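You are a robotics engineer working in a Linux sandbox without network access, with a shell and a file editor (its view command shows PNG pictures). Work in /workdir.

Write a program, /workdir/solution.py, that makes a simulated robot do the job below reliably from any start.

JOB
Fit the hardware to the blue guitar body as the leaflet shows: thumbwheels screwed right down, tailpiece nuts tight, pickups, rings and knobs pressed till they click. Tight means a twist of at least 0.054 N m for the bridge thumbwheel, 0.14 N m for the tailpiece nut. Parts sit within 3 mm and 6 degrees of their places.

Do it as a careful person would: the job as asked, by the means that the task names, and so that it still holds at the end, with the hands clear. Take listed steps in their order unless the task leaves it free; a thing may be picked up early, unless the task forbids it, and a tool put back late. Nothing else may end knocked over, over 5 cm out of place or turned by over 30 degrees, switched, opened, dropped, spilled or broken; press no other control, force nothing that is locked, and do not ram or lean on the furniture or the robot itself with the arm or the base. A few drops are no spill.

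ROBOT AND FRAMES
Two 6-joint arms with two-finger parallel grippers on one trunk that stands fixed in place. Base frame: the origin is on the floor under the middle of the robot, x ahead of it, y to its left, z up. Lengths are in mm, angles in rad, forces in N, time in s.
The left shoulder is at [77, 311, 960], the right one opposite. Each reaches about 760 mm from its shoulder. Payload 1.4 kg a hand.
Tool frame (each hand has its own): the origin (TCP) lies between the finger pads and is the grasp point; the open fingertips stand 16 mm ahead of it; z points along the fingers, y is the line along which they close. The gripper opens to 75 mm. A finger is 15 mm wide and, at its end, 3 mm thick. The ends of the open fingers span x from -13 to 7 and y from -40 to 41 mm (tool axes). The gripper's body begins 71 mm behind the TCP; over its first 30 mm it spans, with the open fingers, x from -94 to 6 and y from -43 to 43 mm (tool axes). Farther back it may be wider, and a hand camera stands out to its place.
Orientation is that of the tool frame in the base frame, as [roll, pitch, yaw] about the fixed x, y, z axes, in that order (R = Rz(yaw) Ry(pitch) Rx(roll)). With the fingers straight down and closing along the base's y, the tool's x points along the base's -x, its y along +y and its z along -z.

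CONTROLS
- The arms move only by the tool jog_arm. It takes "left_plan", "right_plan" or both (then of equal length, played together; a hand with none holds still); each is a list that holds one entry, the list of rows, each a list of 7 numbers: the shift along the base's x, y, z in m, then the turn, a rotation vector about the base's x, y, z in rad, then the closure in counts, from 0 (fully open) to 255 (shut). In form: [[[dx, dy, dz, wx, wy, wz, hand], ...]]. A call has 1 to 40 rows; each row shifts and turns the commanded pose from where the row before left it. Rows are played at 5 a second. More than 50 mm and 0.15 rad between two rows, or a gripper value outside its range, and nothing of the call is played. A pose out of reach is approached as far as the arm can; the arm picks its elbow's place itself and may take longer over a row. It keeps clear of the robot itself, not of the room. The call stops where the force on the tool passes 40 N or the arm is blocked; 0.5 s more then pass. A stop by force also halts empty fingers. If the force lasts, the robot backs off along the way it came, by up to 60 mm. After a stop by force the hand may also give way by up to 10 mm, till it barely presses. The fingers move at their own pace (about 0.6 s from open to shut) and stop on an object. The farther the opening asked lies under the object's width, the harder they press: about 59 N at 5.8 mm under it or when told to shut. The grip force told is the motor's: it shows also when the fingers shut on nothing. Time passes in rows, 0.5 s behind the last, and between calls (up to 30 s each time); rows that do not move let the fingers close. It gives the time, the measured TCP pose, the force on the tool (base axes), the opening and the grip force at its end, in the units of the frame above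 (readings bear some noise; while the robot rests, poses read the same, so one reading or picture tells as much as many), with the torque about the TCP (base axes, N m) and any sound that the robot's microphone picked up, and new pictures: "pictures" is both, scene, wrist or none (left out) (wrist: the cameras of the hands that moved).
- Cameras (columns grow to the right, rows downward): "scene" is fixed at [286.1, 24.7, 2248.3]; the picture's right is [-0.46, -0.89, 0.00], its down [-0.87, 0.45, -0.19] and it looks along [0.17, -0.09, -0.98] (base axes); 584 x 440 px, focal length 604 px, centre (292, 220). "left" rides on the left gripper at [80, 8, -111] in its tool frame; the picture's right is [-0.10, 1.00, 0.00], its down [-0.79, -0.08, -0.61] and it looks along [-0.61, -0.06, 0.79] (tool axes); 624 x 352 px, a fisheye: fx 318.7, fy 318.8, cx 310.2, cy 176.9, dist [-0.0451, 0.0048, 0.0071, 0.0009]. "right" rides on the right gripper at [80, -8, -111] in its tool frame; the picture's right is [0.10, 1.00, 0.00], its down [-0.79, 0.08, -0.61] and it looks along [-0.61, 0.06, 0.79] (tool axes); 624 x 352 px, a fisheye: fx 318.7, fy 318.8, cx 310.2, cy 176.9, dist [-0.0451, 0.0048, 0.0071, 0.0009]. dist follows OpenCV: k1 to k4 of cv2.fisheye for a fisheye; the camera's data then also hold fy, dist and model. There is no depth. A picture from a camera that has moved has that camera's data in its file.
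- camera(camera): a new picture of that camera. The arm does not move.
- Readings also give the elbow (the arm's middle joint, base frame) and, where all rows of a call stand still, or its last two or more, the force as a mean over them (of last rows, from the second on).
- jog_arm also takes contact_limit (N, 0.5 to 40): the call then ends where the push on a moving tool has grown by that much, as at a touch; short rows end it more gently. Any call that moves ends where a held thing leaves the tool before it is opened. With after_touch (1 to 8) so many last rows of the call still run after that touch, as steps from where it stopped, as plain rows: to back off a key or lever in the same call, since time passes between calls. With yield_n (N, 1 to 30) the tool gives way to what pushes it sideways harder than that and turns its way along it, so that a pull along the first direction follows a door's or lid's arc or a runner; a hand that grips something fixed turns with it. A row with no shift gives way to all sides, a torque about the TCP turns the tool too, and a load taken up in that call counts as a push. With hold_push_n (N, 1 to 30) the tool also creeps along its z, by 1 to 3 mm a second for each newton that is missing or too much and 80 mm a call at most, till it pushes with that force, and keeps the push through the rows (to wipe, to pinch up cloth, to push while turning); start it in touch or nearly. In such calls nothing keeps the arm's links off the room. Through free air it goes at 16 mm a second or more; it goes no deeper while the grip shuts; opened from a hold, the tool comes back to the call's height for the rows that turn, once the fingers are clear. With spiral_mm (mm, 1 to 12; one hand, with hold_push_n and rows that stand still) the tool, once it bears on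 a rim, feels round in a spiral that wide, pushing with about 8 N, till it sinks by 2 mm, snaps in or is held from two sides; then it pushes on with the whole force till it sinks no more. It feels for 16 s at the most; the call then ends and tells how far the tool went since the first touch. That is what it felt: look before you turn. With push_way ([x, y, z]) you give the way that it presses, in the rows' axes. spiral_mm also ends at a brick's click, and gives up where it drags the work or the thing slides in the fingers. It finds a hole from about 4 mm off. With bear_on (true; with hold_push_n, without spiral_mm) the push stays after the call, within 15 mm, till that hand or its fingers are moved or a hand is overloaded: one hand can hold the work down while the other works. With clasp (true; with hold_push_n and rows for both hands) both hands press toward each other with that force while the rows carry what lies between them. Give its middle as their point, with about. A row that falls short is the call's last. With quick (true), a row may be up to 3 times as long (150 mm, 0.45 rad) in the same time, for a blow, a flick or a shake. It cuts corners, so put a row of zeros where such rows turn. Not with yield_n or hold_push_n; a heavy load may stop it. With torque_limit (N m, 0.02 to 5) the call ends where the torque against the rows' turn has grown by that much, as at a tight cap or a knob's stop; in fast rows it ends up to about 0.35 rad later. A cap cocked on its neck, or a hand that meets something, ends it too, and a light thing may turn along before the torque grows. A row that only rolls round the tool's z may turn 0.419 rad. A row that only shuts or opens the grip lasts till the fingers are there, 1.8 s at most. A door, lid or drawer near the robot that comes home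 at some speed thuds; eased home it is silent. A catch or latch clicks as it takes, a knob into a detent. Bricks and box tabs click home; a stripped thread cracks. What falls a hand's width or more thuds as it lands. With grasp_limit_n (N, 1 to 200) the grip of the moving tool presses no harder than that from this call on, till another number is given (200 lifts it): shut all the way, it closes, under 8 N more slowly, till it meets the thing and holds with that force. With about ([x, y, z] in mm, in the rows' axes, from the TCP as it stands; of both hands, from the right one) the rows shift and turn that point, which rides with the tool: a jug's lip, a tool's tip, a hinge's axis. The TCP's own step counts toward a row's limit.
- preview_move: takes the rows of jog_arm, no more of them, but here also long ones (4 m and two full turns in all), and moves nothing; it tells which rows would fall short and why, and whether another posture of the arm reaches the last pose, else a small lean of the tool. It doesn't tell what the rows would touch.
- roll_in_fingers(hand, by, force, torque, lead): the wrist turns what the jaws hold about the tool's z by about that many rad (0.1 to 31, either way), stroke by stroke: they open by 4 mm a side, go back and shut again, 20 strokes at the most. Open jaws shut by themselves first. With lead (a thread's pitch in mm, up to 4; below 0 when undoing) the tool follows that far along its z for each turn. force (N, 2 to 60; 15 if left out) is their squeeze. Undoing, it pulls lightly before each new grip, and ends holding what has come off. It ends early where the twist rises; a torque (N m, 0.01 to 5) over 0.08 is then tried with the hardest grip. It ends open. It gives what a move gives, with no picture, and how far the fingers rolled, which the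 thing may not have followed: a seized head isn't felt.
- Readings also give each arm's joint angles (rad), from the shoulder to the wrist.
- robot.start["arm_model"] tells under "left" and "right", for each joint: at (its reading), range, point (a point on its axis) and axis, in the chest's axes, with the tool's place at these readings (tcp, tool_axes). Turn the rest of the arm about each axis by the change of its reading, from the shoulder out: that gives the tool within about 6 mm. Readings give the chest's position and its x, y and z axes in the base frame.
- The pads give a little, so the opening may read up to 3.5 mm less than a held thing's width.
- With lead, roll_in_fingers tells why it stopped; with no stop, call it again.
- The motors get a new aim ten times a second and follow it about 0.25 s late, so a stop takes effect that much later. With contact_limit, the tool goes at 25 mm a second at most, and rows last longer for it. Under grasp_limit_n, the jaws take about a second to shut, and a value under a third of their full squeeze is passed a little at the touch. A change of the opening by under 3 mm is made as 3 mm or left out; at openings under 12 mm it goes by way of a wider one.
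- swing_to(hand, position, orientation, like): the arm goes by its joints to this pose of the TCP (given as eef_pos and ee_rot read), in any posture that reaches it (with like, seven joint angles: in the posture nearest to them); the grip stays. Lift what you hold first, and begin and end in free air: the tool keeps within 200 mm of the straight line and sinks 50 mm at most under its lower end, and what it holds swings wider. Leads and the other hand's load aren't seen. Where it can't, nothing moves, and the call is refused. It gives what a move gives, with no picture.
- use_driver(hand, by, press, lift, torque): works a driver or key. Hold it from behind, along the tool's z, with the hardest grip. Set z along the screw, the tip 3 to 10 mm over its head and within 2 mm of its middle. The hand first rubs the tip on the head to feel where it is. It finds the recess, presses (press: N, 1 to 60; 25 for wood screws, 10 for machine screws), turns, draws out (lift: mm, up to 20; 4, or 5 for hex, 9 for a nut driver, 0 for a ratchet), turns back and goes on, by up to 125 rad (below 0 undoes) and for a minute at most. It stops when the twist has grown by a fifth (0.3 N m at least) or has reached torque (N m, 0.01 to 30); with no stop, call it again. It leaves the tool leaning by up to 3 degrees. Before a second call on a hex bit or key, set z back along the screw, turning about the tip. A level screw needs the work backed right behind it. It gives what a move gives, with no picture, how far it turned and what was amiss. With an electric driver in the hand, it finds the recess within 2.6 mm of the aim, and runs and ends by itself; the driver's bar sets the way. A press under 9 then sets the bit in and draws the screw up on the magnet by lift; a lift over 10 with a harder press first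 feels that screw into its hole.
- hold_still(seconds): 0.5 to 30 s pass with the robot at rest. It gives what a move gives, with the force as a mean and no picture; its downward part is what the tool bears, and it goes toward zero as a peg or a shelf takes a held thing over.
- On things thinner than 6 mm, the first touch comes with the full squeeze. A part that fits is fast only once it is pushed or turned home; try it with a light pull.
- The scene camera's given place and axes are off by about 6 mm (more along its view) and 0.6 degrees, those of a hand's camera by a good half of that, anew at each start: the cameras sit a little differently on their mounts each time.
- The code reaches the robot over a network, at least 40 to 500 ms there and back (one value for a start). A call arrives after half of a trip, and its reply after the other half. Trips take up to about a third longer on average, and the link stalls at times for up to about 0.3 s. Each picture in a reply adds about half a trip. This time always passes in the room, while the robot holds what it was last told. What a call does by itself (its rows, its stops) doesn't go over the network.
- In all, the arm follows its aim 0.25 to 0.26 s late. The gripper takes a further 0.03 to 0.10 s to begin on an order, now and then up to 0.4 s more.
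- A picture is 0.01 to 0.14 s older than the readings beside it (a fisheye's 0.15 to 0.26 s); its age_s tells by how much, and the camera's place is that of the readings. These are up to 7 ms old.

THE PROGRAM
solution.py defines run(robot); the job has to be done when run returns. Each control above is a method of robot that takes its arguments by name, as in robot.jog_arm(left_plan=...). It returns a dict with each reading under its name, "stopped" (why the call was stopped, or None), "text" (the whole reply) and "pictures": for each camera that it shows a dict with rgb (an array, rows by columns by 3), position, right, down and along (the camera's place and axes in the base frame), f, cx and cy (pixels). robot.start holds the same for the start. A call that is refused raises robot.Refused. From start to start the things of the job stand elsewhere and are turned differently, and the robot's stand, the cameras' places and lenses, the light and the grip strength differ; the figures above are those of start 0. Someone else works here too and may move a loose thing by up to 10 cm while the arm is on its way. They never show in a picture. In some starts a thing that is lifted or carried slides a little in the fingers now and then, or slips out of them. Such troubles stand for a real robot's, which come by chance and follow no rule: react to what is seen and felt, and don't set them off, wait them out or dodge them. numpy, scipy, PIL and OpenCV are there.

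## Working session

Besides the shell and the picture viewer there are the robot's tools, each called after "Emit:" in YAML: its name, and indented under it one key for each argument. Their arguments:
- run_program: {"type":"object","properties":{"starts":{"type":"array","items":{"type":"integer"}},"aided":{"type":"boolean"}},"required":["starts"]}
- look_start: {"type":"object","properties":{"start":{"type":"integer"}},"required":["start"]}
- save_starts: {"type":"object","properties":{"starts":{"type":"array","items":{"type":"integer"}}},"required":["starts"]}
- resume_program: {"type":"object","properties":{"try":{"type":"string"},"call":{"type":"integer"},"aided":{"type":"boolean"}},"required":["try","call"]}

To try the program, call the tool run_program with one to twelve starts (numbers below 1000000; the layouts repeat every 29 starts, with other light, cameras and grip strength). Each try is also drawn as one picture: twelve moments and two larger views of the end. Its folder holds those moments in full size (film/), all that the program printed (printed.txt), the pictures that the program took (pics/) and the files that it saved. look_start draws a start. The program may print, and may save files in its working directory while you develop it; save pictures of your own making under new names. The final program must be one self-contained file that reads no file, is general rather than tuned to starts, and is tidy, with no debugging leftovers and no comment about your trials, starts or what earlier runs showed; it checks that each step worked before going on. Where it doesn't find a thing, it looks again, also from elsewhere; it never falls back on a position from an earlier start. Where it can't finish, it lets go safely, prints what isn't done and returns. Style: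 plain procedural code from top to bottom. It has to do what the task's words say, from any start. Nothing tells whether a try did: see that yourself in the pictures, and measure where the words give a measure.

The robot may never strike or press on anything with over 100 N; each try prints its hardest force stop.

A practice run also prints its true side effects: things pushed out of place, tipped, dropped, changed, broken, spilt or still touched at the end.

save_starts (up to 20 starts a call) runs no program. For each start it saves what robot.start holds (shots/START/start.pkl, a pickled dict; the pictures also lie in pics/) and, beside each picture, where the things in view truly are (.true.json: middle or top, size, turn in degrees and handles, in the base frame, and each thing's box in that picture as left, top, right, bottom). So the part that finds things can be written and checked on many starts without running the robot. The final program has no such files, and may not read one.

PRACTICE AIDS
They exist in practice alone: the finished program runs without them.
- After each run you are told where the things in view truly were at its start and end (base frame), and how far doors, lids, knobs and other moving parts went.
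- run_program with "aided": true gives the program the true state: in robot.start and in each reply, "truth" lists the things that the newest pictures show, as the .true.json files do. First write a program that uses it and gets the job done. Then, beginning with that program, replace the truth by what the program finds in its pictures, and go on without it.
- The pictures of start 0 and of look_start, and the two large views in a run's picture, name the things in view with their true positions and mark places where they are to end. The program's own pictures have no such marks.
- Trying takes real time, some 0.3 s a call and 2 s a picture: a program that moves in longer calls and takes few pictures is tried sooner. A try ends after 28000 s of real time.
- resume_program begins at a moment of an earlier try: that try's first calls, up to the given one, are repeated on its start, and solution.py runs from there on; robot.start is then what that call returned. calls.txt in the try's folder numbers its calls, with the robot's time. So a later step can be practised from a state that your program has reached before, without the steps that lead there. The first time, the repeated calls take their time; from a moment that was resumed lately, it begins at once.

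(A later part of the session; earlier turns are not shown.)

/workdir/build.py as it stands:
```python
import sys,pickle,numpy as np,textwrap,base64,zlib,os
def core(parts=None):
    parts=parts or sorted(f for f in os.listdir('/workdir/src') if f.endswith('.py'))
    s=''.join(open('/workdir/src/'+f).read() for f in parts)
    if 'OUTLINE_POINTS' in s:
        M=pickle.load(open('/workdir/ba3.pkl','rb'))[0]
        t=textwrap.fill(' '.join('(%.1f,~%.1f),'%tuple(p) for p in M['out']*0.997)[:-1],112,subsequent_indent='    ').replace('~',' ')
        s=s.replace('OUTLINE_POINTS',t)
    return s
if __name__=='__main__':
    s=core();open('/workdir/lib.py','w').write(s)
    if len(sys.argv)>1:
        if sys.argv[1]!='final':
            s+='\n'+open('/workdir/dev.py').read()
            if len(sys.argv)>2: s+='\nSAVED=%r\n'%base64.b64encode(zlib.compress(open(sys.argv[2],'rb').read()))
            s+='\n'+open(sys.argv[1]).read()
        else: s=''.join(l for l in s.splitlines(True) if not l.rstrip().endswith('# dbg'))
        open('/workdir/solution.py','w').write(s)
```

```bash
cd /workdir && python3 build.py final && wc solution.py && sed -n 1,420p solution.py
```

```text
 1339  7935 62219 solution.py
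"""Fits the hardware to the guitar body.

The arms are soft and their readings are off by degrees, so every part is guided by the hand cameras: edge
models of the body and of the parts are fitted to the pictures, and a Kalman filter learns the arms' errors
from these fits. Poses are 4 x 4 matrices, lengths mm, angles rad.
"""
import cv2
import numpy as np
from scipy.interpolate import CubicSpline
from scipy.spatial.transform import Rotation

UP = np.array([0.0, 0.0, 1.0])
DEG = np.pi / 180


# ---------------------------------------------------------------- geometry

def pose(place=(0, 0, 0), turn=(0, 0, 0)):
    T = np.eye(4)
    T[:3, :3] = cv2.Rodrigues(np.array(turn, float))[0]
    T[:3, 3] = place
    return T


def twist(d):
    return pose(d[:3], d[3:])


def untwist(T):
    return np.r_[T[:3, 3], Rotation.from_matrix(T[:3, :3]).as_rotvec()]


def inverse(T):
    out = np.eye(4)
    out[:3, :3] = T[:3, :3].T
    out[:3, 3] = -T[:3, 3] @ T[:3, :3]
    return out


def carry(T, points):
    return np.asarray(points, float) @ T[:3, :3].T + T[:3, 3]


def shifted(T, by):
    return pose(by) @ T


def step_between(A, B):
    """Shift and turn, in the base's axes, that take pose A to pose B."""
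    return np.r_[B[:3, 3] - A[:3, 3], Rotation.from_matrix(B[:3, :3] @ A[:3, :3].T).as_rotvec()]


def stepped(A, d):
    out = pose(turn=d[3:]) @ A
    out[:3, 3] = A[:3, 3] + d[:3]
    return out


def heading(T):
    return np.arctan2(T[1, 0], T[0, 0])


def wrapped(angle, period=2 * np.pi):
    return (angle + period / 2) % period - period / 2


def unit(v):
    return v / (np.linalg.norm(v, axis=-1, keepdims=True) + 1e-12)


def hand_pose(place, yaw, lean):
    """Fingers down, leaning by `lean` toward the direction `yaw` and closing across that direction."""
    return pose(place, (0, 0, yaw)) @ pose(turn=(0, np.pi - lean, 0))


# ---------------------------------------------------------------- cameras

def pixels(picture, points):
    """Pixels of points given in the camera's frame."""
    x, y, z = np.moveaxis(points, -1, 0)
    if 'dist' not in picture:
        return np.stack([picture['cx'] + picture['f'] * x / z, picture['cy'] + picture['f'] * y / z], -1)
    radius = np.hypot(x, y) + 1e-9
    angle = np.arctan2(radius, z)
    gain = angle * np.polyval(np.r_[picture['dist'][::-1], 1], angle ** 2) / radius
    return np.stack([picture['cx'] + picture['f'] * x * gain, picture['cy'] + picture['fy'] * y * gain], -1)


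def stated_camera(picture):
    u, _, v = np.linalg.svd(np.array([picture['right'], picture['down'], picture['along']]).T)
    T = pose(picture['position'])
    T[:3, :3] = u @ v
    return T


def sample(image, uv):
    flat = uv.reshape(-1, uv.shape[-2], 2).astype(np.float32)
    values = cv2.remap(image, flat[..., 0], flat[..., 1], cv2.INTER_CUBIC, borderMode=cv2.BORDER_REPLICATE)
    return values.reshape(uv.shape[:-1] + image.shape[2:])


def in_view(picture, uv):
    """Which pixels lie inside the picture and are not hidden by the hand."""
    rows, columns = picture['rgb'].shape[:2]
    u, v = np.moveaxis(np.round(uv).astype(int), -1, 0)
    inside = (u > 3) & (u < columns - 4) & (v > 3) & (v < rows - 4)
    if picture.get('hidden') is not None:
        inside &= picture['hidden'][v.clip(0, rows - 1), u.clip(0, columns - 1)] == 0
    return inside


# ---------------------------------------------------------------- the arms' geometry and errors

JOINTS = [0, 1, 3, 4, 5, 6]
EASY_POSTURE = np.array([0.0, 0.8, 1.2, 1.1, 1.57, 0.0])
WORK_MIDDLE = pose((450, 0, 800))
LINK_KG = np.array([0.0, 1.3, 1.0, 0.4, 0.4, 0.9])
STIFFNESS = np.array([80.0, 80.0, 80.0, 13.0, 10.0, 10.0])      # N m per rad
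FRICTION = np.array([0.15, 0.5, 0.15, 0.2, 0.2, 0.2]) * DEG     # how far a joint trails its command
BACKLASH = np.array([0.14, 0.03, 0.02, 0.05, 0.06, 0.03]) * DEG

# The filter's state holds, for each arm, the shift and tilt of its base, six joint offsets, four sags under
# load and six local joint errors; then the pose errors of the body and of the part in work.
LOCAL_SPREAD = np.array([0.05, 0.05, 0.05, 0.15, 0.15, 0.12]) * DEG
ARM_SPREAD = np.r_[12, 9, 3, np.r_[0.2, 0.7, 0.01, 0.6, 0.6, 0.6, 3, 3, 3, 0.06, 0.15, 0.4, 1] * DEG, LOCAL_SPREAD]
ARM_SLOT = {'left': 0, 'right': 22}
BODY_SLOT, PART_SLOT, STATES = 44, 50, 56


def chain(arm, q):
    """The tool's pose for these joint angles, with each joint's place and axis."""
    T, points, axes = pose(arm['chest']), [], []
    for point, axis, angle in zip(arm['points'], arm['axes'], q - arm['zero']):
        points.append(T[:3, :3] @ point + T[:3, 3])
        axes.append(T[:3, :3] @ axis)
        joint = pose(turn=axis * angle)
        joint[:3, 3] = point - joint[:3, :3] @ point
        T = T @ joint
    return T @ arm['flange'], np.array(points), np.array(axes)


def jacobian(arm, q):
    T, points, axes = chain(arm, q)
    return T, np.c_[np.cross(axes, T[:3, 3] - points), axes].T


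def joints_for(arm, goal, q=EASY_POSTURE):
    """Joint angles for a pose, and by how much they miss it. Joints that are at their ends stay there."""
    weight = np.array([1, 1, 1, 200, 200, 200.0])
    for _ in range(30):
        T, J = jacobian(arm, q)
        miss, J = step_between(T, goal) * weight, J * weight[:, None]
        change = np.linalg.solve(J.T @ J + np.eye(6), J.T @ miss)
        J = J * np.where(change > 0, q < arm['range'][1], q > arm['range'][0])
        change = np.linalg.solve(J.T @ J + np.eye(6), J.T @ miss)
        if np.abs(change).max() < 2e-5:
            break
        q = np.clip(q + change * min(1, 0.4 / np.abs(change).max()), *arm['range'])
    return q, np.linalg.norm(miss)


def weight_torques(arm, q):
    T, points, axes = chain(arm, q)
    middles = np.array([points[0], points[1:3].mean(0), points[2:4].mean(0), points[4], points[5],
                        carry(T, (-44, 0, -100))])
    return np.array([np.cross(middles[k:] - points[k], -9.81e-3 * UP) @ axes[k] @ LINK_KG[k:] for k in range(1, 5)])


def error_terms(arm, q):
    """The matrix that turns an arm's part of the filter state into errors of its joints."""
    sag = np.zeros((6, 4))
    sag[1:5] = np.diag(weight_torques(arm, q) - (11.0, 6.0, 0.6, 0.0))
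    return np.c_[np.zeros((6, 6)), np.eye(6), sag, np.eye(6)]


def joint_errors(arm, q):
    return error_terms(arm, q) @ arm['world']['state'][arm['slot']]


def true_joints(arm):
    return arm['links'] + joint_errors(arm, arm['q'])


def base_error(arm):
    return WORK_MIDDLE @ twist(arm['world']['state'][arm['slot']][:6]) @ inverse(WORK_MIDDLE)


def tool(arm):
    """Where the tool truly is, as far as is known."""
    return base_error(arm) @ chain(arm, true_joints(arm))[0]


def readings_for(arm, goal):
    """The joint readings at which the tool truly has this pose, and the miss."""
    q, miss = joints_for(arm, inverse(base_error(arm)) @ goal)
    return q - joint_errors(arm, q), miss


def within_reach(arm, goal):
    q, miss = readings_for(arm, goal)
    spare = np.array([0.1, 0.1, 0.2, 0.08, 0.1, 0.1])
    return miss < 0.5 and (q > arm['range'][0] + spare).all() and (q < arm['range'][1] - spare).all()


def read_pose(reply, hand):
    return pose(reply[hand + '_eef_pos'], Rotation.from_euler('xyz', reply[hand + '_ee_rot']).as_rotvec())


def new_arm(world, hand):
    start = world['robot'].start
    model = start['arm_model'][hand]
    u, _, v = np.linalg.svd(np.array(model['tool_axes']).T)
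    flange = pose(model['tcp'])
    flange[:3, :3] = u @ v
    limits = np.array(model['range'])[JOINTS].T
    limits[0, 2] = 0.55
    arm = dict(world=world, hand=hand, slot=slice(ARM_SLOT[hand], ARM_SLOT[hand] + len(ARM_SPREAD)), flange=flange,
               chest=np.array(start['chest position']), zero=np.array(model['at'])[JOINTS], range=limits,
               points=np.array(model['point'])[JOINTS], axes=unit(np.array(model['axis'])[JOINTS]),
               command=read_pose(start, hand), grip=0, held=None, picture=None, reply=start,
               width=start[hand + '_width'], synced=False, hitches=0)
    arm['q'] = arm['links'] = joints_for(arm, arm['command'], arm['zero'])[0]
    arm['mount'] = arm['stated mount'] = inverse(arm['command']) @ stated_camera(start['pictures'][hand])
    return arm


def take_reply(arm, reply):
    """Books a reply's readings. The farther the arm went, the less its local errors are known."""
    world, hand = arm['world'], arm['hand']
    q = joints_for(arm, read_pose(reply, hand), np.array(reply[hand + '_joint angles'])[JOINTS])[0]
    kept = np.exp(-np.linalg.norm(q - arm['q']) / 0.8)
    local = np.arange(arm['slot'].stop - 6, arm['slot'].stop)
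    world['state'][local] *= kept
    world['spread'][local] *= kept
    world['spread'][:, local] *= kept
    world['spread'][local, local] += (1 - kept ** 2) * LOCAL_SPREAD ** 2
    world['spread'][local, local] += (0.4 * np.minimum(np.abs(q - arm['q']), BACKLASH + 0.02 * DEG)) ** 2
    world['clicks'] += any(sound in reply['text'].partition('heard:')[2] for sound in ('snap', 'click'))
    arm.update(q=q, links=np.clip(arm['links'], q - BACKLASH, q + BACKLASH), reply=reply,
               width=reply[hand + '_width'], picture=None)
    return reply


# ---------------------------------------------------------------- moving

def swing(arm, command):
    """Commands a pose outright, which also tells the command anew after a call has changed it."""
    angles = Rotation.from_matrix(command[:3, :3]).as_euler('xyz')
    robot, like = arm['world']['robot'], list(arm['reply'][arm['hand'] + '_joint angles'])
    arm['command'] = command
    try:
        take_reply(arm, robot.swing_to(hand=arm['hand'], position=command[:3, 3].tolist(), orientation=angles.tolist(), like=like))
        arm['synced'] = True
    except robot.Refused as refusal:
        arm['synced'] = False


def rows_needed(d, stride, turn):
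    return int(max(np.linalg.norm(d[:3]) / stride, np.linalg.norm(d[3:]) / turn)) + 1


def play(arm, commands, **options):
    """Sends the commanded poses as rows, with the arm's present grip."""
    rows = []
    for command in commands:
        d = step_between(arm['command'], command)
        count = rows_needed(d, 49, 0.148)
        rows += [(np.r_[d[:3] / 1000, d[3:]] / count).tolist() + [int(arm['grip'])]] * count
        arm['command'] = command
    for first in range(0, len(rows), 40):
        plan = {arm['hand'] + '_plan': [rows[first:first + 40]]}
        reply = take_reply(arm, arm['world']['robot'].jog_arm(**plan, pictures='none', **options))
        if reply['stopped'] or 'out of reach' in reply['text']:
            arm.update(command=read_pose(reply, arm['hand']), synced=False, hitches=arm['hitches'] + 1)
            break
    return reply


def line(start, end, stride):
    d = step_between(start, end)
    count = rows_needed(d, stride, 0.13)
    return [stepped(start, d * (k + 1) / count) for k in range(count)]


def command_for(arm, goal, force=(0, 0, 0)):
    """The command under which the tool has this true pose while it exerts the force."""
    q = readings_for(arm, goal)[0]
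    return chain(arm, q + np.asarray(force) @ jacobian(arm, q)[1][:3] / 1000 / STIFFNESS)[0]


def move(arm, *goals, stride=40.0):
    """Goes through true poses along straight lines, starting and ending gently so that the arm doesn't sway."""
    commands = [arm['command']]
    for goal in goals:
        start = commands[-1]
        d = step_between(start, command_for(arm, goal))
        count = int(1.6 * rows_needed(d, stride, 0.14) + 0.5)
        commands += [stepped(start, d * np.sin(np.pi / 2 * (k + 1) / count) ** 2) for k in range(count)]
    return play(arm, commands[1:])


def rise(arm, height=865):
    """Goes straight up into free air, where a command that was lost can be told anew."""
    if tool(arm)[2, 3] < height - 5:
        move(arm, shifted(tool(arm), (height - tool(arm)[2, 3]) * UP))
    if not arm['synced']:
        swing(arm, arm['command'])


def closure(opening):
    return round(255 * np.clip(1 - opening / 75, 0, 1))


def set_jaws(arm, opening, **options):
    arm['grip'] = closure(opening)
    return play(arm, [arm['command']] * 2, **options)


# ---------------------------------------------------------------- edge models
# An edge model is a function of the camera's place in a thing's frame. It gives rows of: point (3),
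# direction along the edge (3), direction across it (3) and the colour channel that rises across it.

ANY, BINDING, CAVITY, METAL, BRIGHT = range(5)
CHANNELS = np.array([[0, 0, 0], [0.6, 0.3, -0.1], [0.6, -0.3, -0.7], [1, 0, -1], [1 / 3] * 3], np.float32)

# The body's frame lies in its top face; y runs from the neck to the tail.
OUTLINE = np.array([
    (26.6, -189.8), (31.9, -188.1), (35.8, -183.0), (38.6, -176.2), (43.1, -172.3), (48.4, -171.8), (58.4, -175.1),
    (71.2, -182.5), (83.8, -191.9), (93.6, -203.5), (102.0, -214.5), (108.5, -219.9), (113.9, -212.7),
    (119.6, -194.5), (123.6, -172.7), (125.6, -147.3), (122.5, -125.6), (115.0, -105.9), (106.9, -84.2),
    (103.8, -64.7), (106.7, -49.1), (114.3, -32.8), (125.7, -14.3), (137.1, 7.3), (146.1, 32.8), (155.3, 61.7),
    (159.8, 82.9), (160.9, 104.2), (156.8, 125.2), (148.3, 146.2), (135.6, 167.9), (119.2, 187.6),
    (102.3, 201.1), (83.9, 209.3), (60.9, 214.4), (32.3, 216.7), (-3.6, 217.0), (-39.5, 216.3), (-68.1, 213.2),
    (-87.5, 208.1), (-105.7, 199.1), (-121.5, 185.4), (-137.5, 165.5), (-150.2, 143.0), (-158.1, 121.7),
    (-161.2, 97.1), (-158.0, 72.1), (-151.2, 47.0), (-142.8, 21.9), (-133.7, 0.5), (-121.1, -19.0),
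    (-109.1, -37.6), (-103.0, -52.2), (-101.7, -66.5), (-104.7, -82.4), (-111.7, -102.5), (-117.1, -122.2),
    (-118.2, -143.8), (-117.1, -165.4), (-114.1, -181.7), (-109.9, -189.3), (-103.1, -186.7), (-90.6, -175.3),
    (-75.2, -164.0), (-59.1, -157.9), (-46.8, -156.1), (-39.0, -159.8), (-35.8, -170.6), (-34.0, -182.4),
    (-31.1, -187.8), (-27.3, -190.6)])
BRIDGE_CAVITY, NECK_CAVITY = np.array([0.0, 13.55, 0.0]), np.array([0.0, -81.75, 0.0])
STUDS = np.array([[41.4, 109.0, 0.0], [-41.0, 109.0, 0.0]])
POSTS = np.array([[37.35, 61.65, 0.0], [-37.0, 61.65, 0.0]])
POTS = np.array([[-78.05, 159.3, 0.0], [-127.5, 139.1, 0.0], [-83.2, 58.75, 0.0], [-133.55, 83.9, 0.0]])
BARE_SPOT = np.array([90.0, 150.0, 4.0])
STUD_TOP, POST_TOP, POT_TOP = 28.7, 21.7, 13.1
TABLE_Z, TRAY_Z, BODY_Z = 740.0, 746.0, 785.3

# A finger's outline as its camera sees it: x, distance from the pad's face and z, in the tool's frame.
FINGER = np.array([(8.14, 21.8, -52.32), (6.31, 7.18, -12.19), (6.09, 2.5, 14.96), (5.34, 0.17, 15.95),
                   (-5.42, 0.18, 15.96), (-18.87, 0.15, 0.7), (-42.91, 1.76, -26.55)])


def edge_rows(points, along, across, channel):
    return np.c_[points, np.broadcast_to(along, points.shape), np.broadcast_to(across, points.shape),
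                 np.full(len(points), channel)]


def straight_edge(start, end, across, channel, count):
    start, end = np.array(start, float), np.array(end, float)
    share = (np.arange(count)[:, None] + 0.5) / count * 0.92 + 0.04
    return edge_rows(start + share * (end - start), unit(end - start), across, channel)


def rim_edge(middle, radius, angles, channel):
    out = np.c_[np.cos(angles), np.sin(angles), 0 * angles]
    return edge_rows(middle + radius * out, np.cross(UP, out), -out, channel)


def flank_edges(foot, radius, low, high, eye, channel, count):
    """The two sides of an upright cylinder as seen from the eye."""
    away = foot[:2] - eye[:2]
    rows = []
    for side in (1, -1):
        angle = np.arctan2(away[1], away[0]) + side * (np.pi / 2 + np.arcsin(min(radius / np.hypot(*away), 1)))
        out = np.array([np.cos(angle), np.sin(angle), 0])
        rows.append(straight_edge(foot + radius * out + low * UP, foot + radius * out + high * UP, -out, channel, count))
    return np.vstack(rows)


def body_outline():
    length = np.r_[0, np.cumsum(np.linalg.norm(np.diff(OUTLINE, axis=0), axis=1))]
    curve, at = CubicSpline(length, np.c_[OUTLINE, 0 * length]), np.arange(2, length[-1], 4.0)
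    along = unit(curve(at, 1))
    return edge_rows(curve(at), along, np.cross(along, UP), BINDING)


BODY_OUTLINE = body_outline()


def body_edges(body, eye):
    """The outline, and those cavities and pins that are still bare."""
    rows = [BODY_OUTLINE, straight_edge((-27.1, -120.2, 0), (26.8, -120.2, 0), (0, -1, 0), CAVITY, 14)]
    rows += [straight_edge((x, -120.2, 0), (x, -185, 0), (-np.sign(x), 0, 0), CAVITY, 14) for x in (-27.1, 26.8)]

    def bare(place):
        return all(np.linalg.norm(place[:2] - covered[:2]) > 1 for covered in body['covered'])

    for middle in filter(bare, (BRIDGE_CAVITY, NECK_CAVITY)):
        for side in (1, -1):
            corner = side * np.array([35.66, 19.65, 0])
            rows.append(straight_edge(middle + corner, middle + corner * (-1, 1, 0), (0, -side, 0), CAVITY, 20))
            rows.append(straight_edge(middle + corner, middle + corner * (1, -1, 0), (-side, 0, 0), CAVITY, 12))
    for pins, radius, top in ((STUDS, 3.95, STUD_TOP), (POSTS, 2.1, POST_TOP), (POTS, 2.75, POT_TOP)):
        for foot in filter(bare, pins):
            away = np.arctan2(foot[1] - eye[1], foot[0] - eye[0])
            rows.append(flank_edges(foot, radius, 0.45 * top, top - 1, eye, METAL, 6))
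            rows.append(rim_edge(foot + top * UP, radius - 0.6, away + np.array([-0.4, 0, 0.4]), METAL))
    return np.vstack(rows)


def finger_edges(width):
    rows = []
    for side in (1, -1):
        corners = (FINGER + (0, width / 2, 0)) * (1, side, 1)
        for k, count in enumerate((10, 8, 1, 2, 10, 4) if width > 20 else (10, 8, 1)):
            rows.append(straight_edge(corners[k], corners[k + 1], (0, side if k < 2 else -side, 2 * (1 < k < 4)), BRIGHT, count))
    return np.vstack(rows)


# ---------------------------------------------------------------- fitting edge models to pictures
```

```bash
cd /workdir && sed -n 420,880p solution.py
```

```text
# ---------------------------------------------------------------- fitting edge models to pictures

def find_edges(picture, camera, rows, reach):
    """Seeks each model edge within `reach` pixels. Gives the pixels, normals, weights and what is in view."""
    view = inverse(camera)
    points = carry(view, rows[:, :3])
    uv = pixels(picture, points)
    along = unit(pixels(picture, points + 0.1 * rows[:, 3:6] @ view[:3, :3].T) - uv)
    normal = along[:, ::-1] * (1, -1)
    normal *= np.sign(np.sum(normal * (pixels(picture, points + 0.1 * rows[:, 6:9] @ view[:3, :3].T) - uv), 1))[:, None]
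    offsets = np.arange(-reach - 1, reach + 1.01, 0.5)
    image = np.asarray(picture['rgb'], np.float32)
    profile = sum(sample(image, (uv + a * along)[:, None] + offsets[:, None] * normal[:, None]) for a in (-1, 0, 1)) / 3
    rise, offsets = profile[:, 4:] - profile[:, :-4], offsets[2:-2]
    channel = rows[:, 9].astype(int)
    rise = np.where((channel == ANY)[:, None], np.linalg.norm(rise, axis=2), np.sum(rise * CHANNELS[channel][:, None], 2))
    best = np.argmax(np.minimum(rise, 40 + 0.2 * rise) * (1 - 0.3 * (offsets / reach) ** 2), 1)
    inner = best.clip(1, len(offsets) - 2)
    before, peak, after = (rise[np.arange(len(rows)), inner + k] for k in (-1, 0, 1))
    offset = offsets[inner] + 0.5 * np.clip(0.5 * (before - after) / np.minimum(before - 2 * peak + after, -1e-3), -1, 1)
    visible = in_view(picture, uv) & (points[:, 2] > 20)
    weight = visible * (best == inner) * (peak > 12) * np.minimum(peak / 40, 1)
    return uv + offset[:, None] * normal, normal, weight, visible


def edge_misses(picture, camera, rows, found, normal):
    """Each edge's miss in pixels, and its change with a shift and turn of the camera in the model's frame."""
    view = inverse(camera)
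    points = carry(view, rows[:, :3])
    uv = pixels(picture, points)
    slope = np.stack([np.sum((pixels(picture, points + 0.05 * axis) - uv) * normal, 1) / 0.05 for axis in view[:3, :3].T], 1)
    return np.sum((found - uv) * normal, 1), -np.c_[slope, np.cross(rows[:, :3], slope)]


def fit_edges(picture, model, camera, spread, start, reaches):
    """Fits the camera's pose in a model's frame, given a guess and the spread about it.

    Gives the change, what the edges tell about it, and the numbers of edges matched and in view.
    """
    prior, d = np.linalg.inv(spread), start.copy()
    for reach in reaches:
        rows = model((twist(d) @ camera)[:3, 3])
        found, normal, weight, visible = find_edges(picture, twist(d) @ camera, rows, reach)
        for k in range(3):
            miss, J = edge_misses(picture, twist(d) @ camera, rows, found, normal)
            trust = 2 * weight / (1 + (miss / max(0.7, reach / (2 + k))) ** 2) ** 2
            told = (J.T * trust) @ J
            d = untwist(twist(np.linalg.solve(told + prior, J.T @ (trust * miss) - prior @ d)) @ twist(d))
    return d, told, np.sum((weight > 0) * np.exp(-(miss / 1.2) ** 2)), visible.sum()


def calibrate_mount(arm, views):
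    """Corrects the camera's place on the hand from pictures of the fingers. Gives the share of matched edges."""
    prior, mount = np.diag([3.0 ** -2] * 3 + [0.005 ** -2] * 3), arm['stated mount']
    for reach in (18, 14, 10, 8, 6, 4, 3, 3, 3):
        lever = np.eye(6)
        lever[:3, 3:] = np.cross(np.eye(3), mount[:3, 3]).T
        told, pull, matched = prior.copy(), prior @ step_between(mount, arm['stated mount']), []
        for picture, width in views:
            rows = finger_edges(width)
            found, normal, weight, _ = find_edges(picture, mount, rows, reach)
            miss, J = edge_misses(picture, mount, rows, found, normal)
            J, trust = J @ np.linalg.inv(lever), 8 * weight / (1 + (3 * miss / reach) ** 2) ** 2
            told, pull = told + (J.T * trust) @ J, pull + J.T @ (trust * miss)
            matched += list((weight > 0) & (np.abs(miss) < 1))
        mount = stepped(mount, np.linalg.solve(told, pull))
    arm['mount'] = mount
    return np.mean(matched)


def shadow(arm, picture, shapes):
    """The pixels that convex shapes, given in the tool's frame, hide."""
    hidden = np.zeros(picture['rgb'].shape[:2], np.uint8)
    for shape in shapes:
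        corners = np.int32(np.round(pixels(picture, carry(inverse(arm['mount']), shape))))
        cv2.fillConvexPoly(hidden, cv2.convexHull(corners), 1)
    return cv2.dilate(hidden, cv2.getStructuringElement(cv2.MORPH_ELLIPSE, (9, 9)))


def hand_shadow(arm, picture):
    carriage = [(x, y, z) for x, z in ((6, -60), (20, -100)) for y in np.linspace(-65, 65, 9)]
    finger = np.r_[FINGER, [(-60, 1, -55), (8, 0, -60), (8, 30, -62)]] + (0, arm['width'] / 2, 0)
    return shadow(arm, picture, [carriage, finger, finger * (1, -1, 1)])


def picture_of(arm):
    """The hand camera's picture. Pictures are older than their readings, so the arm must have come to rest."""
    robot, hand, patience = arm['world']['robot'], arm['hand'], 8

    def still(A, B, mm):
        return np.linalg.norm(A[:3, 3] - B[:3, 3]) < mm or patience == 0

    while arm['picture'] is None:
        patience, before = patience - 1, read_pose(arm['reply'], hand)
        now = read_pose(take_reply(arm, robot.hold_still(seconds=0.5)), hand)
        if still(before, now, 0.6):
            picture = robot.camera(camera=hand)['pictures'][hand]
            if still(now @ arm['stated mount'], stated_camera(picture), 1.1):
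                arm['picture'] = dict(picture, hidden=hand_shadow(arm, picture), rgb=picture['rgb'].astype(np.float32))
    return arm['picture']


# ---------------------------------------------------------------- the filter

def adjoint(T):
    """Carries a small shift and turn from T's frame into the frame that T is given in."""
    out = np.kron(np.eye(2), T[:3, :3])
    out[:3, 3:] = np.cross(T[:3, 3], T[:3, :3].T).T
    return out


def tool_change(arm):
    """How the tool's pose, in its own frame, changes with the filter state."""
    T, J = jacobian(arm, true_joints(arm))
    H = np.zeros((6, STATES))
    H[:, arm['slot']] = np.kron(np.eye(2), T[:3, :3].T) @ J @ error_terms(arm, arm['q'])
    H[:, arm['slot']][:, :6] = adjoint(inverse(T) @ WORK_MIDDLE)
    return H


def reset_spread(world, thing, spread):
    slot = thing['slot']
    world['spread'][slot] = world['spread'][:, slot] = 0
    world['spread'][slot, slot] = np.diag(np.square(spread))


def widen_spread(world, thing, spread):
    world['spread'][thing['slot'], thing['slot']] += np.diag(np.square(spread))


def track(arm, thing, tries=1, enough=0.5, again=2):
    """Finds a thing near its expected place in the hand's picture, and corrects what is known.

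    Gives the share of its edges that matched, or 0 if it is not there.
    """
    world, picture = arm['world'], picture_of(arm)
    held = arm['held'] is thing
    if arm['held'] and not held:
        load = carry(arm['held']['pose'], part_edges(arm['held'], carry(inverse(arm['held']['pose']), arm['mount'][:3, 3]))[:, :3])
        picture = dict(picture, hidden=picture['hidden'] | shadow(arm, picture, [load]))
    hand = inverse(thing['pose']) if held else inverse(thing['pose']) @ tool(arm)
    camera = hand @ arm['mount']
    H = np.zeros((6, STATES)) if held else adjoint(hand) @ tool_change(arm)
    H[:, thing['slot']] = -np.eye(6)
    noise = adjoint(camera) @ np.diag([0.08 ** 2] * 3 + [0.0004 ** 2] * 3) @ adjoint(camera).T
    spread = H @ world['spread'] @ H.T + noise + np.diag([0.08 ** 2] * 3 + [0.0003 ** 2] * 3)

    def model(eye):
        return thing['edges'](thing, eye)

    rows = model(camera[:3, 3])
    found, normal, _, visible = find_edges(picture, camera, rows, 1)
    if visible.sum() < thing['fewest']:
        return 0
    J = edge_misses(picture, camera, rows, found, normal)[1][visible]
    doubt = np.sqrt(np.percentile(np.sum(J @ spread * J, 1), 80))
    reaches = [r for r in (20, 14, 9, 6, 4) if r < min(2.5 * doubt + 4, thing['farthest'] if again == 2 else 7)] + [3, 2.5, 2.5]
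    draws = np.random.default_rng(0).multivariate_normal(np.zeros(6), spread, tries, method='eigh')
    draws[0], best = 0, None
    for start in draws:
        d, told, matched, seen = fit_edges(picture, model, camera, spread, start, reaches)
        score = matched - 0.5 * d @ np.linalg.solve(spread, d)
        if best is None or score > best[0]:
            best = score, d, told, matched / max(seen, thing['fewest'])
        if best[3] > 0.8:
            break
    _, d, told, share = best
    if share < enough:
        return 0
    prior = np.linalg.inv(spread)
    gain = world['spread'] @ H.T @ prior
    world['state'] += gain @ d
    for other in filter(None, (world['body'], world['part'])):
        other['pose'] = other['pose'] @ twist(world['state'][other['slot']])
    world['state'][BODY_SLOT:] = 0
    if again and (np.linalg.norm(d[:3]) > 4 or np.linalg.norm(d[3:]) > 0.02):
        return track(arm, thing, 1, enough, again - 1)
    world['spread'] -= gain @ (spread - np.linalg.inv(prior + told)) @ gain.T
    world['spread'] = (world['spread'] + world['spread'].T) / 2
    return share


def new_world(robot):
    spread = np.diag(np.r_[ARM_SPREAD, ARM_SPREAD, np.zeros(12)] ** 2)
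    body = dict(edges=body_edges, slot=slice(BODY_SLOT, BODY_SLOT + 6), covered=[], fewest=55, farthest=21, pose=None)
    world = dict(robot=robot, state=np.zeros(STATES), spread=spread, body=body, part=None, clicks=0, fitted=[])
    for hand in ARM_SLOT:
        world[hand] = new_arm(world, hand)
    return world


# ---------------------------------------------------------------- finding the body

SIDE = {'left': 1, 'right': -1}


def azimuth(arm, place):
    away = np.asarray(place)[:2] - arm['points'][0, :2]
    return np.arctan2(away[1], away[0])


def pinch_pose(place, tip, yaw, lean, roll=0.0):
    """The hand's pose with its pads on the upright through `place` and its lowest point `tip` above it."""
    pads = place + (tip + 5.9 * np.cos(lean) + 5.7 * np.sin(lean)) * UP
    return pose(pads, yaw * UP) @ pose(turn=(roll, 0, 0)) @ hand_pose((0, 0, 0), 0, lean) @ pose((0, 0, -10))


def least_lean(arm, place, tips, yaw, lowest=0.0, roll=0.0):
    """The smallest lean with which the hand reaches these heights over a place, or None."""
    for lean in np.arange(lowest, 48 * DEG, 2 * DEG):
        if all(within_reach(arm, pinch_pose(place, tip, yaw, lean, roll)) for tip in tips):
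            return lean
    return None


def plan_view(picture, camera, corner, shape, height, scale):
    """The picture drawn on a level plane, rows along x and columns along y, and what is in view of it."""
    x, y = np.indices(shape) * scale
    points = carry(inverse(camera), np.stack([corner[0] + x, corner[1] + y, height + 0 * x], -1))
    uv = pixels(picture, points)
    return sample(np.asarray(picture['rgb'], np.float32), uv), in_view(picture, uv) & (points[..., 2] > 20)


def match_shape(picture, camera, rows, height, area, scale, period, count):
    """The best scores and poses of a flat edge model on a level plane, within an area given by two corners.

    Directions count as doubled angles, so that edges match whichever of their sides is the brighter.
    """
    corner, shape = np.array(area[0], float), np.int32(np.subtract(area[1], area[0]) / scale)
    image, seen = plan_view(picture, camera, corner, shape, height, scale)
    slope_x, slope_y = np.gradient(cv2.GaussianBlur(image, (0, 0), 0.7), axis=(0, 1))
    lines = seen * np.sum((slope_x + 1j * slope_y) ** 2, 2) / (np.sum(slope_x ** 2 + slope_y ** 2, 2) + 100)
    maps = np.float32([lines.real, lines.imag, seen])
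    half = int(np.linalg.norm(rows[:, :2], axis=1).max() / scale) + 2
    best, best_yaw = np.zeros(shape), np.zeros(shape)
    for yaw in np.linspace(0, period, int(period * half / 2) + 1, endpoint=False):
        x, y = np.int32(carry(pose(turn=yaw * UP), rows[:, :3])[:, :2].T / scale + half + 0.5)
        across = 2 * (np.arctan2(rows[:, 7], rows[:, 6]) + yaw)
        sums = []
        for values, weights in zip(maps, (np.cos(across), np.sin(across), 1)):
            kernel = np.zeros((2 * half + 1,) * 2, np.float32)
            np.add.at(kernel, (x, y), weights)
            sums.append(cv2.filter2D(values, -1, kernel, borderType=cv2.BORDER_CONSTANT))
        score = (sums[0] + sums[1]) / np.maximum(sums[2], 0.75 * len(rows))
        best, best_yaw = np.maximum(best, score), np.where(score > best, yaw, best_yaw)
    peaks = [tuple(peak) for peak in np.argwhere((best > 0.25) & (best == cv2.dilate(best, np.ones((9, 9)))))]
    peaks.sort(key=lambda peak: -best[peak])
    return [(best[peak], pose((*(corner + scale * np.array(peak)), height), best_yaw[peak] * UP)) for peak in peaks[:count]]


def guess_body(body, picture, camera):
    rows = body_edges(body, 1000 * UP)
    matches = match_shape(picture, camera, rows[rows[:, 2] == 0], BODY_Z, ((100, -600), (1000, 600)), 3.0, 2 * np.pi, 1)
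    return [T for _, T in matches]


def viewpoint(arm, place, target, lean=0.2):
    """A hand pose at this place whose camera faces the target."""
    away = np.asarray(target)[:2] - np.asarray(place)[:2]
    return hand_pose(place, np.arctan2(away[1], away[0]), lean)


def park(arm):
    rise(arm, 880)
    move(arm, hand_pose((330, SIDE[arm['hand']] * 390, 950), 0, 0.1))
    swing(arm, arm['command'])


def calibrate_camera(arm):
    """Pictures the fingers at several openings; if they don't stand out, again before another background."""
    side = SIDE[arm['hand']]
    for across, yaw, enough in ((130, -0.45, 0.4), (330, 0, 0.35), (200, 0.4, 0.3)):
        move(arm, hand_pose((400, side * across, 900), side * yaw, 0))
        views = []
        for opening in (50, 25, 0, 75):
            set_jaws(arm, opening)
            views.append((dict(picture_of(arm), hidden=None), arm['width']))
        if calibrate_mount(arm, views) > enough:
            return True
    return False


def find_body(arm):
    """Finds the body with the scene camera's help, or else with the hand's camera alone."""
    world, body, side = arm['world'], arm['world']['body'], SIDE[arm['hand']]
    for place in ((400, 120, 940), (380, 20, 960), (420, 220, 920), (340, 100, 1000)):
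        park(arm)
        scene = world['robot'].camera(camera='scene')['pictures']['scene']
        guesses = guess_body(body, scene, stated_camera(scene))
        target = guesses[0][:3, 3] if guesses else (600, 0)
        move(arm, viewpoint(arm, np.multiply(place, (1, side, 1)), target, 0.1))
        for guess in guesses + guess_body(body, picture_of(arm), tool(arm) @ arm['mount']):
            body['pose'] = guess
            reset_spread(world, body, (15, 15, 0.5, 0.001, 0.001, 0.05))
            if track(arm, body, tries=25, enough=0.65):
                return True
    return False


def learn_arm(arm):
    """Looks at the body from several poses, which tells the arm's errors."""
    body, side, seen = arm['world']['body'], SIDE[arm['hand']], 0
    for place, turn, lean in (((400, 100, 930), 0, 0.1), ((470, 180, 880), 0.35, 0.4), ((440, 0, 870), -0.3, 0.35),
                              ((370, 40, 860), 0.4, 0.05)):
        place = np.multiply(place, (1, side, 1)) + (0, 0.5 * body['pose'][1, 3], 0)
        view = viewpoint(arm, place, body['pose'][:3, 3], lean)
        view = hand_pose(place, heading(view) + np.pi + side * turn, lean)
        if within_reach(arm, view):
            move(arm, view)
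            seen += track(arm, body, tries=25, enough=0.65) > 0
    return seen >= 2


# ---------------------------------------------------------------- the parts
# A part's frame lies in the middle of its foot, with x along its length. Shapes: a drum is (radius, low, high),
# a disc (x, y, height, radius), a plate (half length, half width, height), a box also has its low height.

POLES = [(x, y) for x in (-25.5, -15.3, -5.1, 5.1, 15.3, 25.5) for y in (-9, 9)]
KINDS = {
    'thumbwheel': dict(hand='left', width=20.5, top=6, tip=-2.5, mouth=POST_TOP, rest=5.0, home=2.7, twist=0.054,
                       pitch=0.8, squeeze=40, peg=753, drums=[(10.25, 0.5, 6)], discs=[(0, 0, 6, 10.25), (0, 0, 6, 3.3)]),
    'nut': dict(hand='left', width=18.6, top=15, tip=7, mouth=STUD_TOP, rest=25.0, home=17.5, twist=0.14,
                pitch=1.25, squeeze=200, dark=False, drums=[(9.3, 0, 13)], discs=[(0, 0, 15, 7.9), (0, 0, 14.2, 9.3)]),
    'black knob': dict(hand='left', width=24.5, top=16, tip=7, mouth=POT_TOP, rest=3.0, home=1.8, straddle=0,
                       dark=True, drums=[(12.2, 0, 13)], discs=[(0, 0, 15.3, 12.15)]),
    'gold knob': dict(hand='left', width=24.5, top=16, tip=7, mouth=POT_TOP, rest=3.0, home=1.8, straddle=0,
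                      dark=False, drums=[(12.4, 0, 13)], discs=[(0, 0, 14.8, 12.3), (0, 0, 16, 8.95)]),
    'tailpiece': dict(hand='right', width=19.2, top=14, tip=2.5, mouth=STUD_TOP, rest=4.0, home=4.0,
                      boxes=[(52.3, 9.6, 11.4, 0)], discs=[(x, 0, 11.4, 4.7) for x in (-41.2, 41.2)]),
    'bridge': dict(hand='right', width=13.6, top=14, tip=2.5, mouth=POST_TOP, rest=8.7, home=8.7,
                   sure=1.0, boxes=[(44.2, 6.8, 9.4, 0)], discs=[(x, 0, 9.4, 3.1) for x in (-37.1, 37.1)]),
    'ring': dict(hand='right', width=46, top=8, tip=1.5, mouth=11.5, rest=1.2, home=0, straddle=41,
                 boxes=[(45, 23, 6.9, 0)], plates=[(35.5, 19.4, 6.9)]),
    'black pickup': dict(hand='right', width=38, top=28, tip=17, mouth=0, rest=-15.3, home=-16.5, straddle=0,
                         dark=True, boxes=[(33, 18.8, 26.9, 0.4)], discs=[(x, y, 27.5, 2.3) for x, y in POLES]),
    'silver pickup': dict(hand='right', width=38, top=28, tip=17, mouth=0, rest=-15.3, home=-16.5, straddle=0,
                          dark=False, sure=0.74, boxes=[(33.9, 18.7, 26.5, 1.6)], discs=[(x, y, 27.5, 2.3) for x, y in POLES])}


def plate_edges(half_x, half_y, height, facing=None):
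    """The sides of a level rectangle; with `facing`, only those turned toward that point."""
    rows = [np.zeros((0, 10))]
    corners = np.array([(1, 1), (-1, 1), (-1, -1), (1, -1), (1, 1)]) * (half_x, half_y)
    for start, end in zip(corners, corners[1:]):
        out = np.cross(unit(np.r_[end - start, 0]), UP)
        if facing is None or (facing[:2] - start) @ out[:2] > 20:
            count = max(6, int(np.linalg.norm(end - start) / 4))
            rows.append(straight_edge(np.r_[start, height], np.r_[end, height], -out, ANY, count))
    return np.vstack(rows)


def part_edges(part, eye):
    kind, rows = KINDS[part['kind']], []
    for x, y, height, radius in kind.get('discs', []):
        count = 24 if radius > 6 else 16 if radius > 3 else 8
        rows.append(rim_edge((x, y, height), radius, np.arange(count) * 2 * np.pi / count, ANY))
    for radius, low, high in kind.get('drums', []):
        rows.append(flank_edges(np.zeros(3), radius, low, high, eye, ANY, 5))
        rows.append(rim_edge(low * UP, radius, np.arctan2(eye[1], eye[0]) + np.linspace(-1.3, 1.3, 10), ANY))
    for half_x, half_y, height, low in kind.get('boxes', []):
        rows += [plate_edges(half_x, half_y, height), plate_edges(half_x, half_y, low, eye)]
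    rows += [plate_edges(*plate) for plate in kind.get('plates', [])]
    return np.vstack(rows)


def new_part(world, kind, T):
    world['part'] = dict(kind=kind, edges=part_edges, slot=slice(PART_SLOT, STATES), fewest=16, farthest=15, pose=T)
    return world['part']


def is_round(kind):
    return 'drums' in KINDS[kind]


# ---------------------------------------------------------------- guided moves

def seek(arm, thing, spreads, enough):
    """Tracks a thing, allowing in turn for ever larger moves of it. Gives the share of matched edges."""
    world = arm['world']
    for spread, tries in spreads:
        known = world['spread'].copy()
        widen_spread(world, thing, spread)
        share = track(arm, thing, tries, enough)
        if share:
            return share
        world['spread'] = known
    return 0


def look(arm, doubt=0.1):
    """Corrects what is known of the arm and the body by the hand's picture."""
    spreads = [(np.array([1, 1, 0, 0, 0, 0.006]) * mm, tries) for mm, tries in ((doubt, 4), (doubt + 3, 10), (doubt + 10, 25))]
    return seek(arm, arm['world']['body'], spreads, 0.62)


def on_body(world, place):
    return carry(world['body']['pose'], place)


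def go_and_look(arm, goal):
    """Goes to the pose that `goal()` gives and sees the body from there; if it is gone, finds it anew."""
    for _ in range(3):
        aimed = goal()
        move(arm, shifted(aimed, max(tool(arm)[2, 3] - aimed[2, 3], 0) * UP), aimed)
        if not look(arm):
            find_body(arm)
        elif np.linalg.norm(goal()[:3, 3] - aimed[:3, 3]) < 15:
            return True
    return False


def push_on(arm):
    return arm['reply'][arm['hand'] + '_contact_force'][2]


def glide(arm, goal, trim=0):
    """Goes to a true pose, with each joint's command led ahead by what its friction holds back."""
    q = readings_for(arm, goal)[0]
    play(arm, line(arm['command'], chain(arm, q + trim + FRICTION * np.tanh((q - arm['q']) / (0.4 * DEG)))[0], 12))
    return q - arm['q']


def settle(arm, goal, tolerance, tries=6):
    """Glides to a true pose till the miss forward, sideways and upward is within the tolerance. Gives the miss."""
    trim = np.zeros(6)
    for attempt in range(tries):
        trim += 0.5 * (attempt > 0) * glide(arm, goal, trim=trim)
        miss = step_between(tool(arm), goal)[:3] @ pose(turn=heading(goal) * UP)[:3, :3]
        if (np.abs(miss) < tolerance).all() or (miss[2] < -3 and push_on(arm) > 4):
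            break
    return miss


def loaded(arm, shift, force):
    """The present command, changed so that the tool shifts and then exerts the force."""
    here = tool(arm)
    return stepped(arm['command'], step_between(command_for(arm, here), command_for(arm, shifted(here, shift), force)))


def pull_body(arm, shift):
    """Slides the body over the table by its near stud, which also turns it."""
    world, body = arm['world'], arm['world']['body']
    yaw = azimuth(arm, on_body(world, STUDS[1]))
    lean = least_lean(arm, on_body(world, STUDS[1]), (8, 45), yaw, 25 * DEG)
    if lean is None or not go_and_look(arm, lambda: hand_pose(on_body(world, STUDS[1] + 54 * UP), yaw, lean)):
        return
    set_jaws(arm, 30)
    stud, middle = on_body(world, STUDS[1] + 24 * UP), body['pose'][:3, 3]
    settle(arm, hand_pose(stud, yaw, lean), (2.5, 2.5, 2))
    set_jaws(arm, 0, grasp_limit_n=200)
    body['pose'] = pose(middle + shift, np.cross(stud - middle, shift)[2] / 205 ** 2 * UP) @ pose(-middle) @ body['pose']
    way = on_body(world, STUDS[1] + 24 * UP) - stud
    play(arm, [command_for(arm, hand_pose(stud + share * way, yaw + 0.2 * share, lean), unit(shift) * min(10, 30 * share))
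               for share in np.arange(1, 13) / 12])
    move(arm, tool(arm))
    set_jaws(arm, 30)
    move(arm, shifted(tool(arm), 35 * UP))
    if not look(arm, 8):
        find_body(arm)
```

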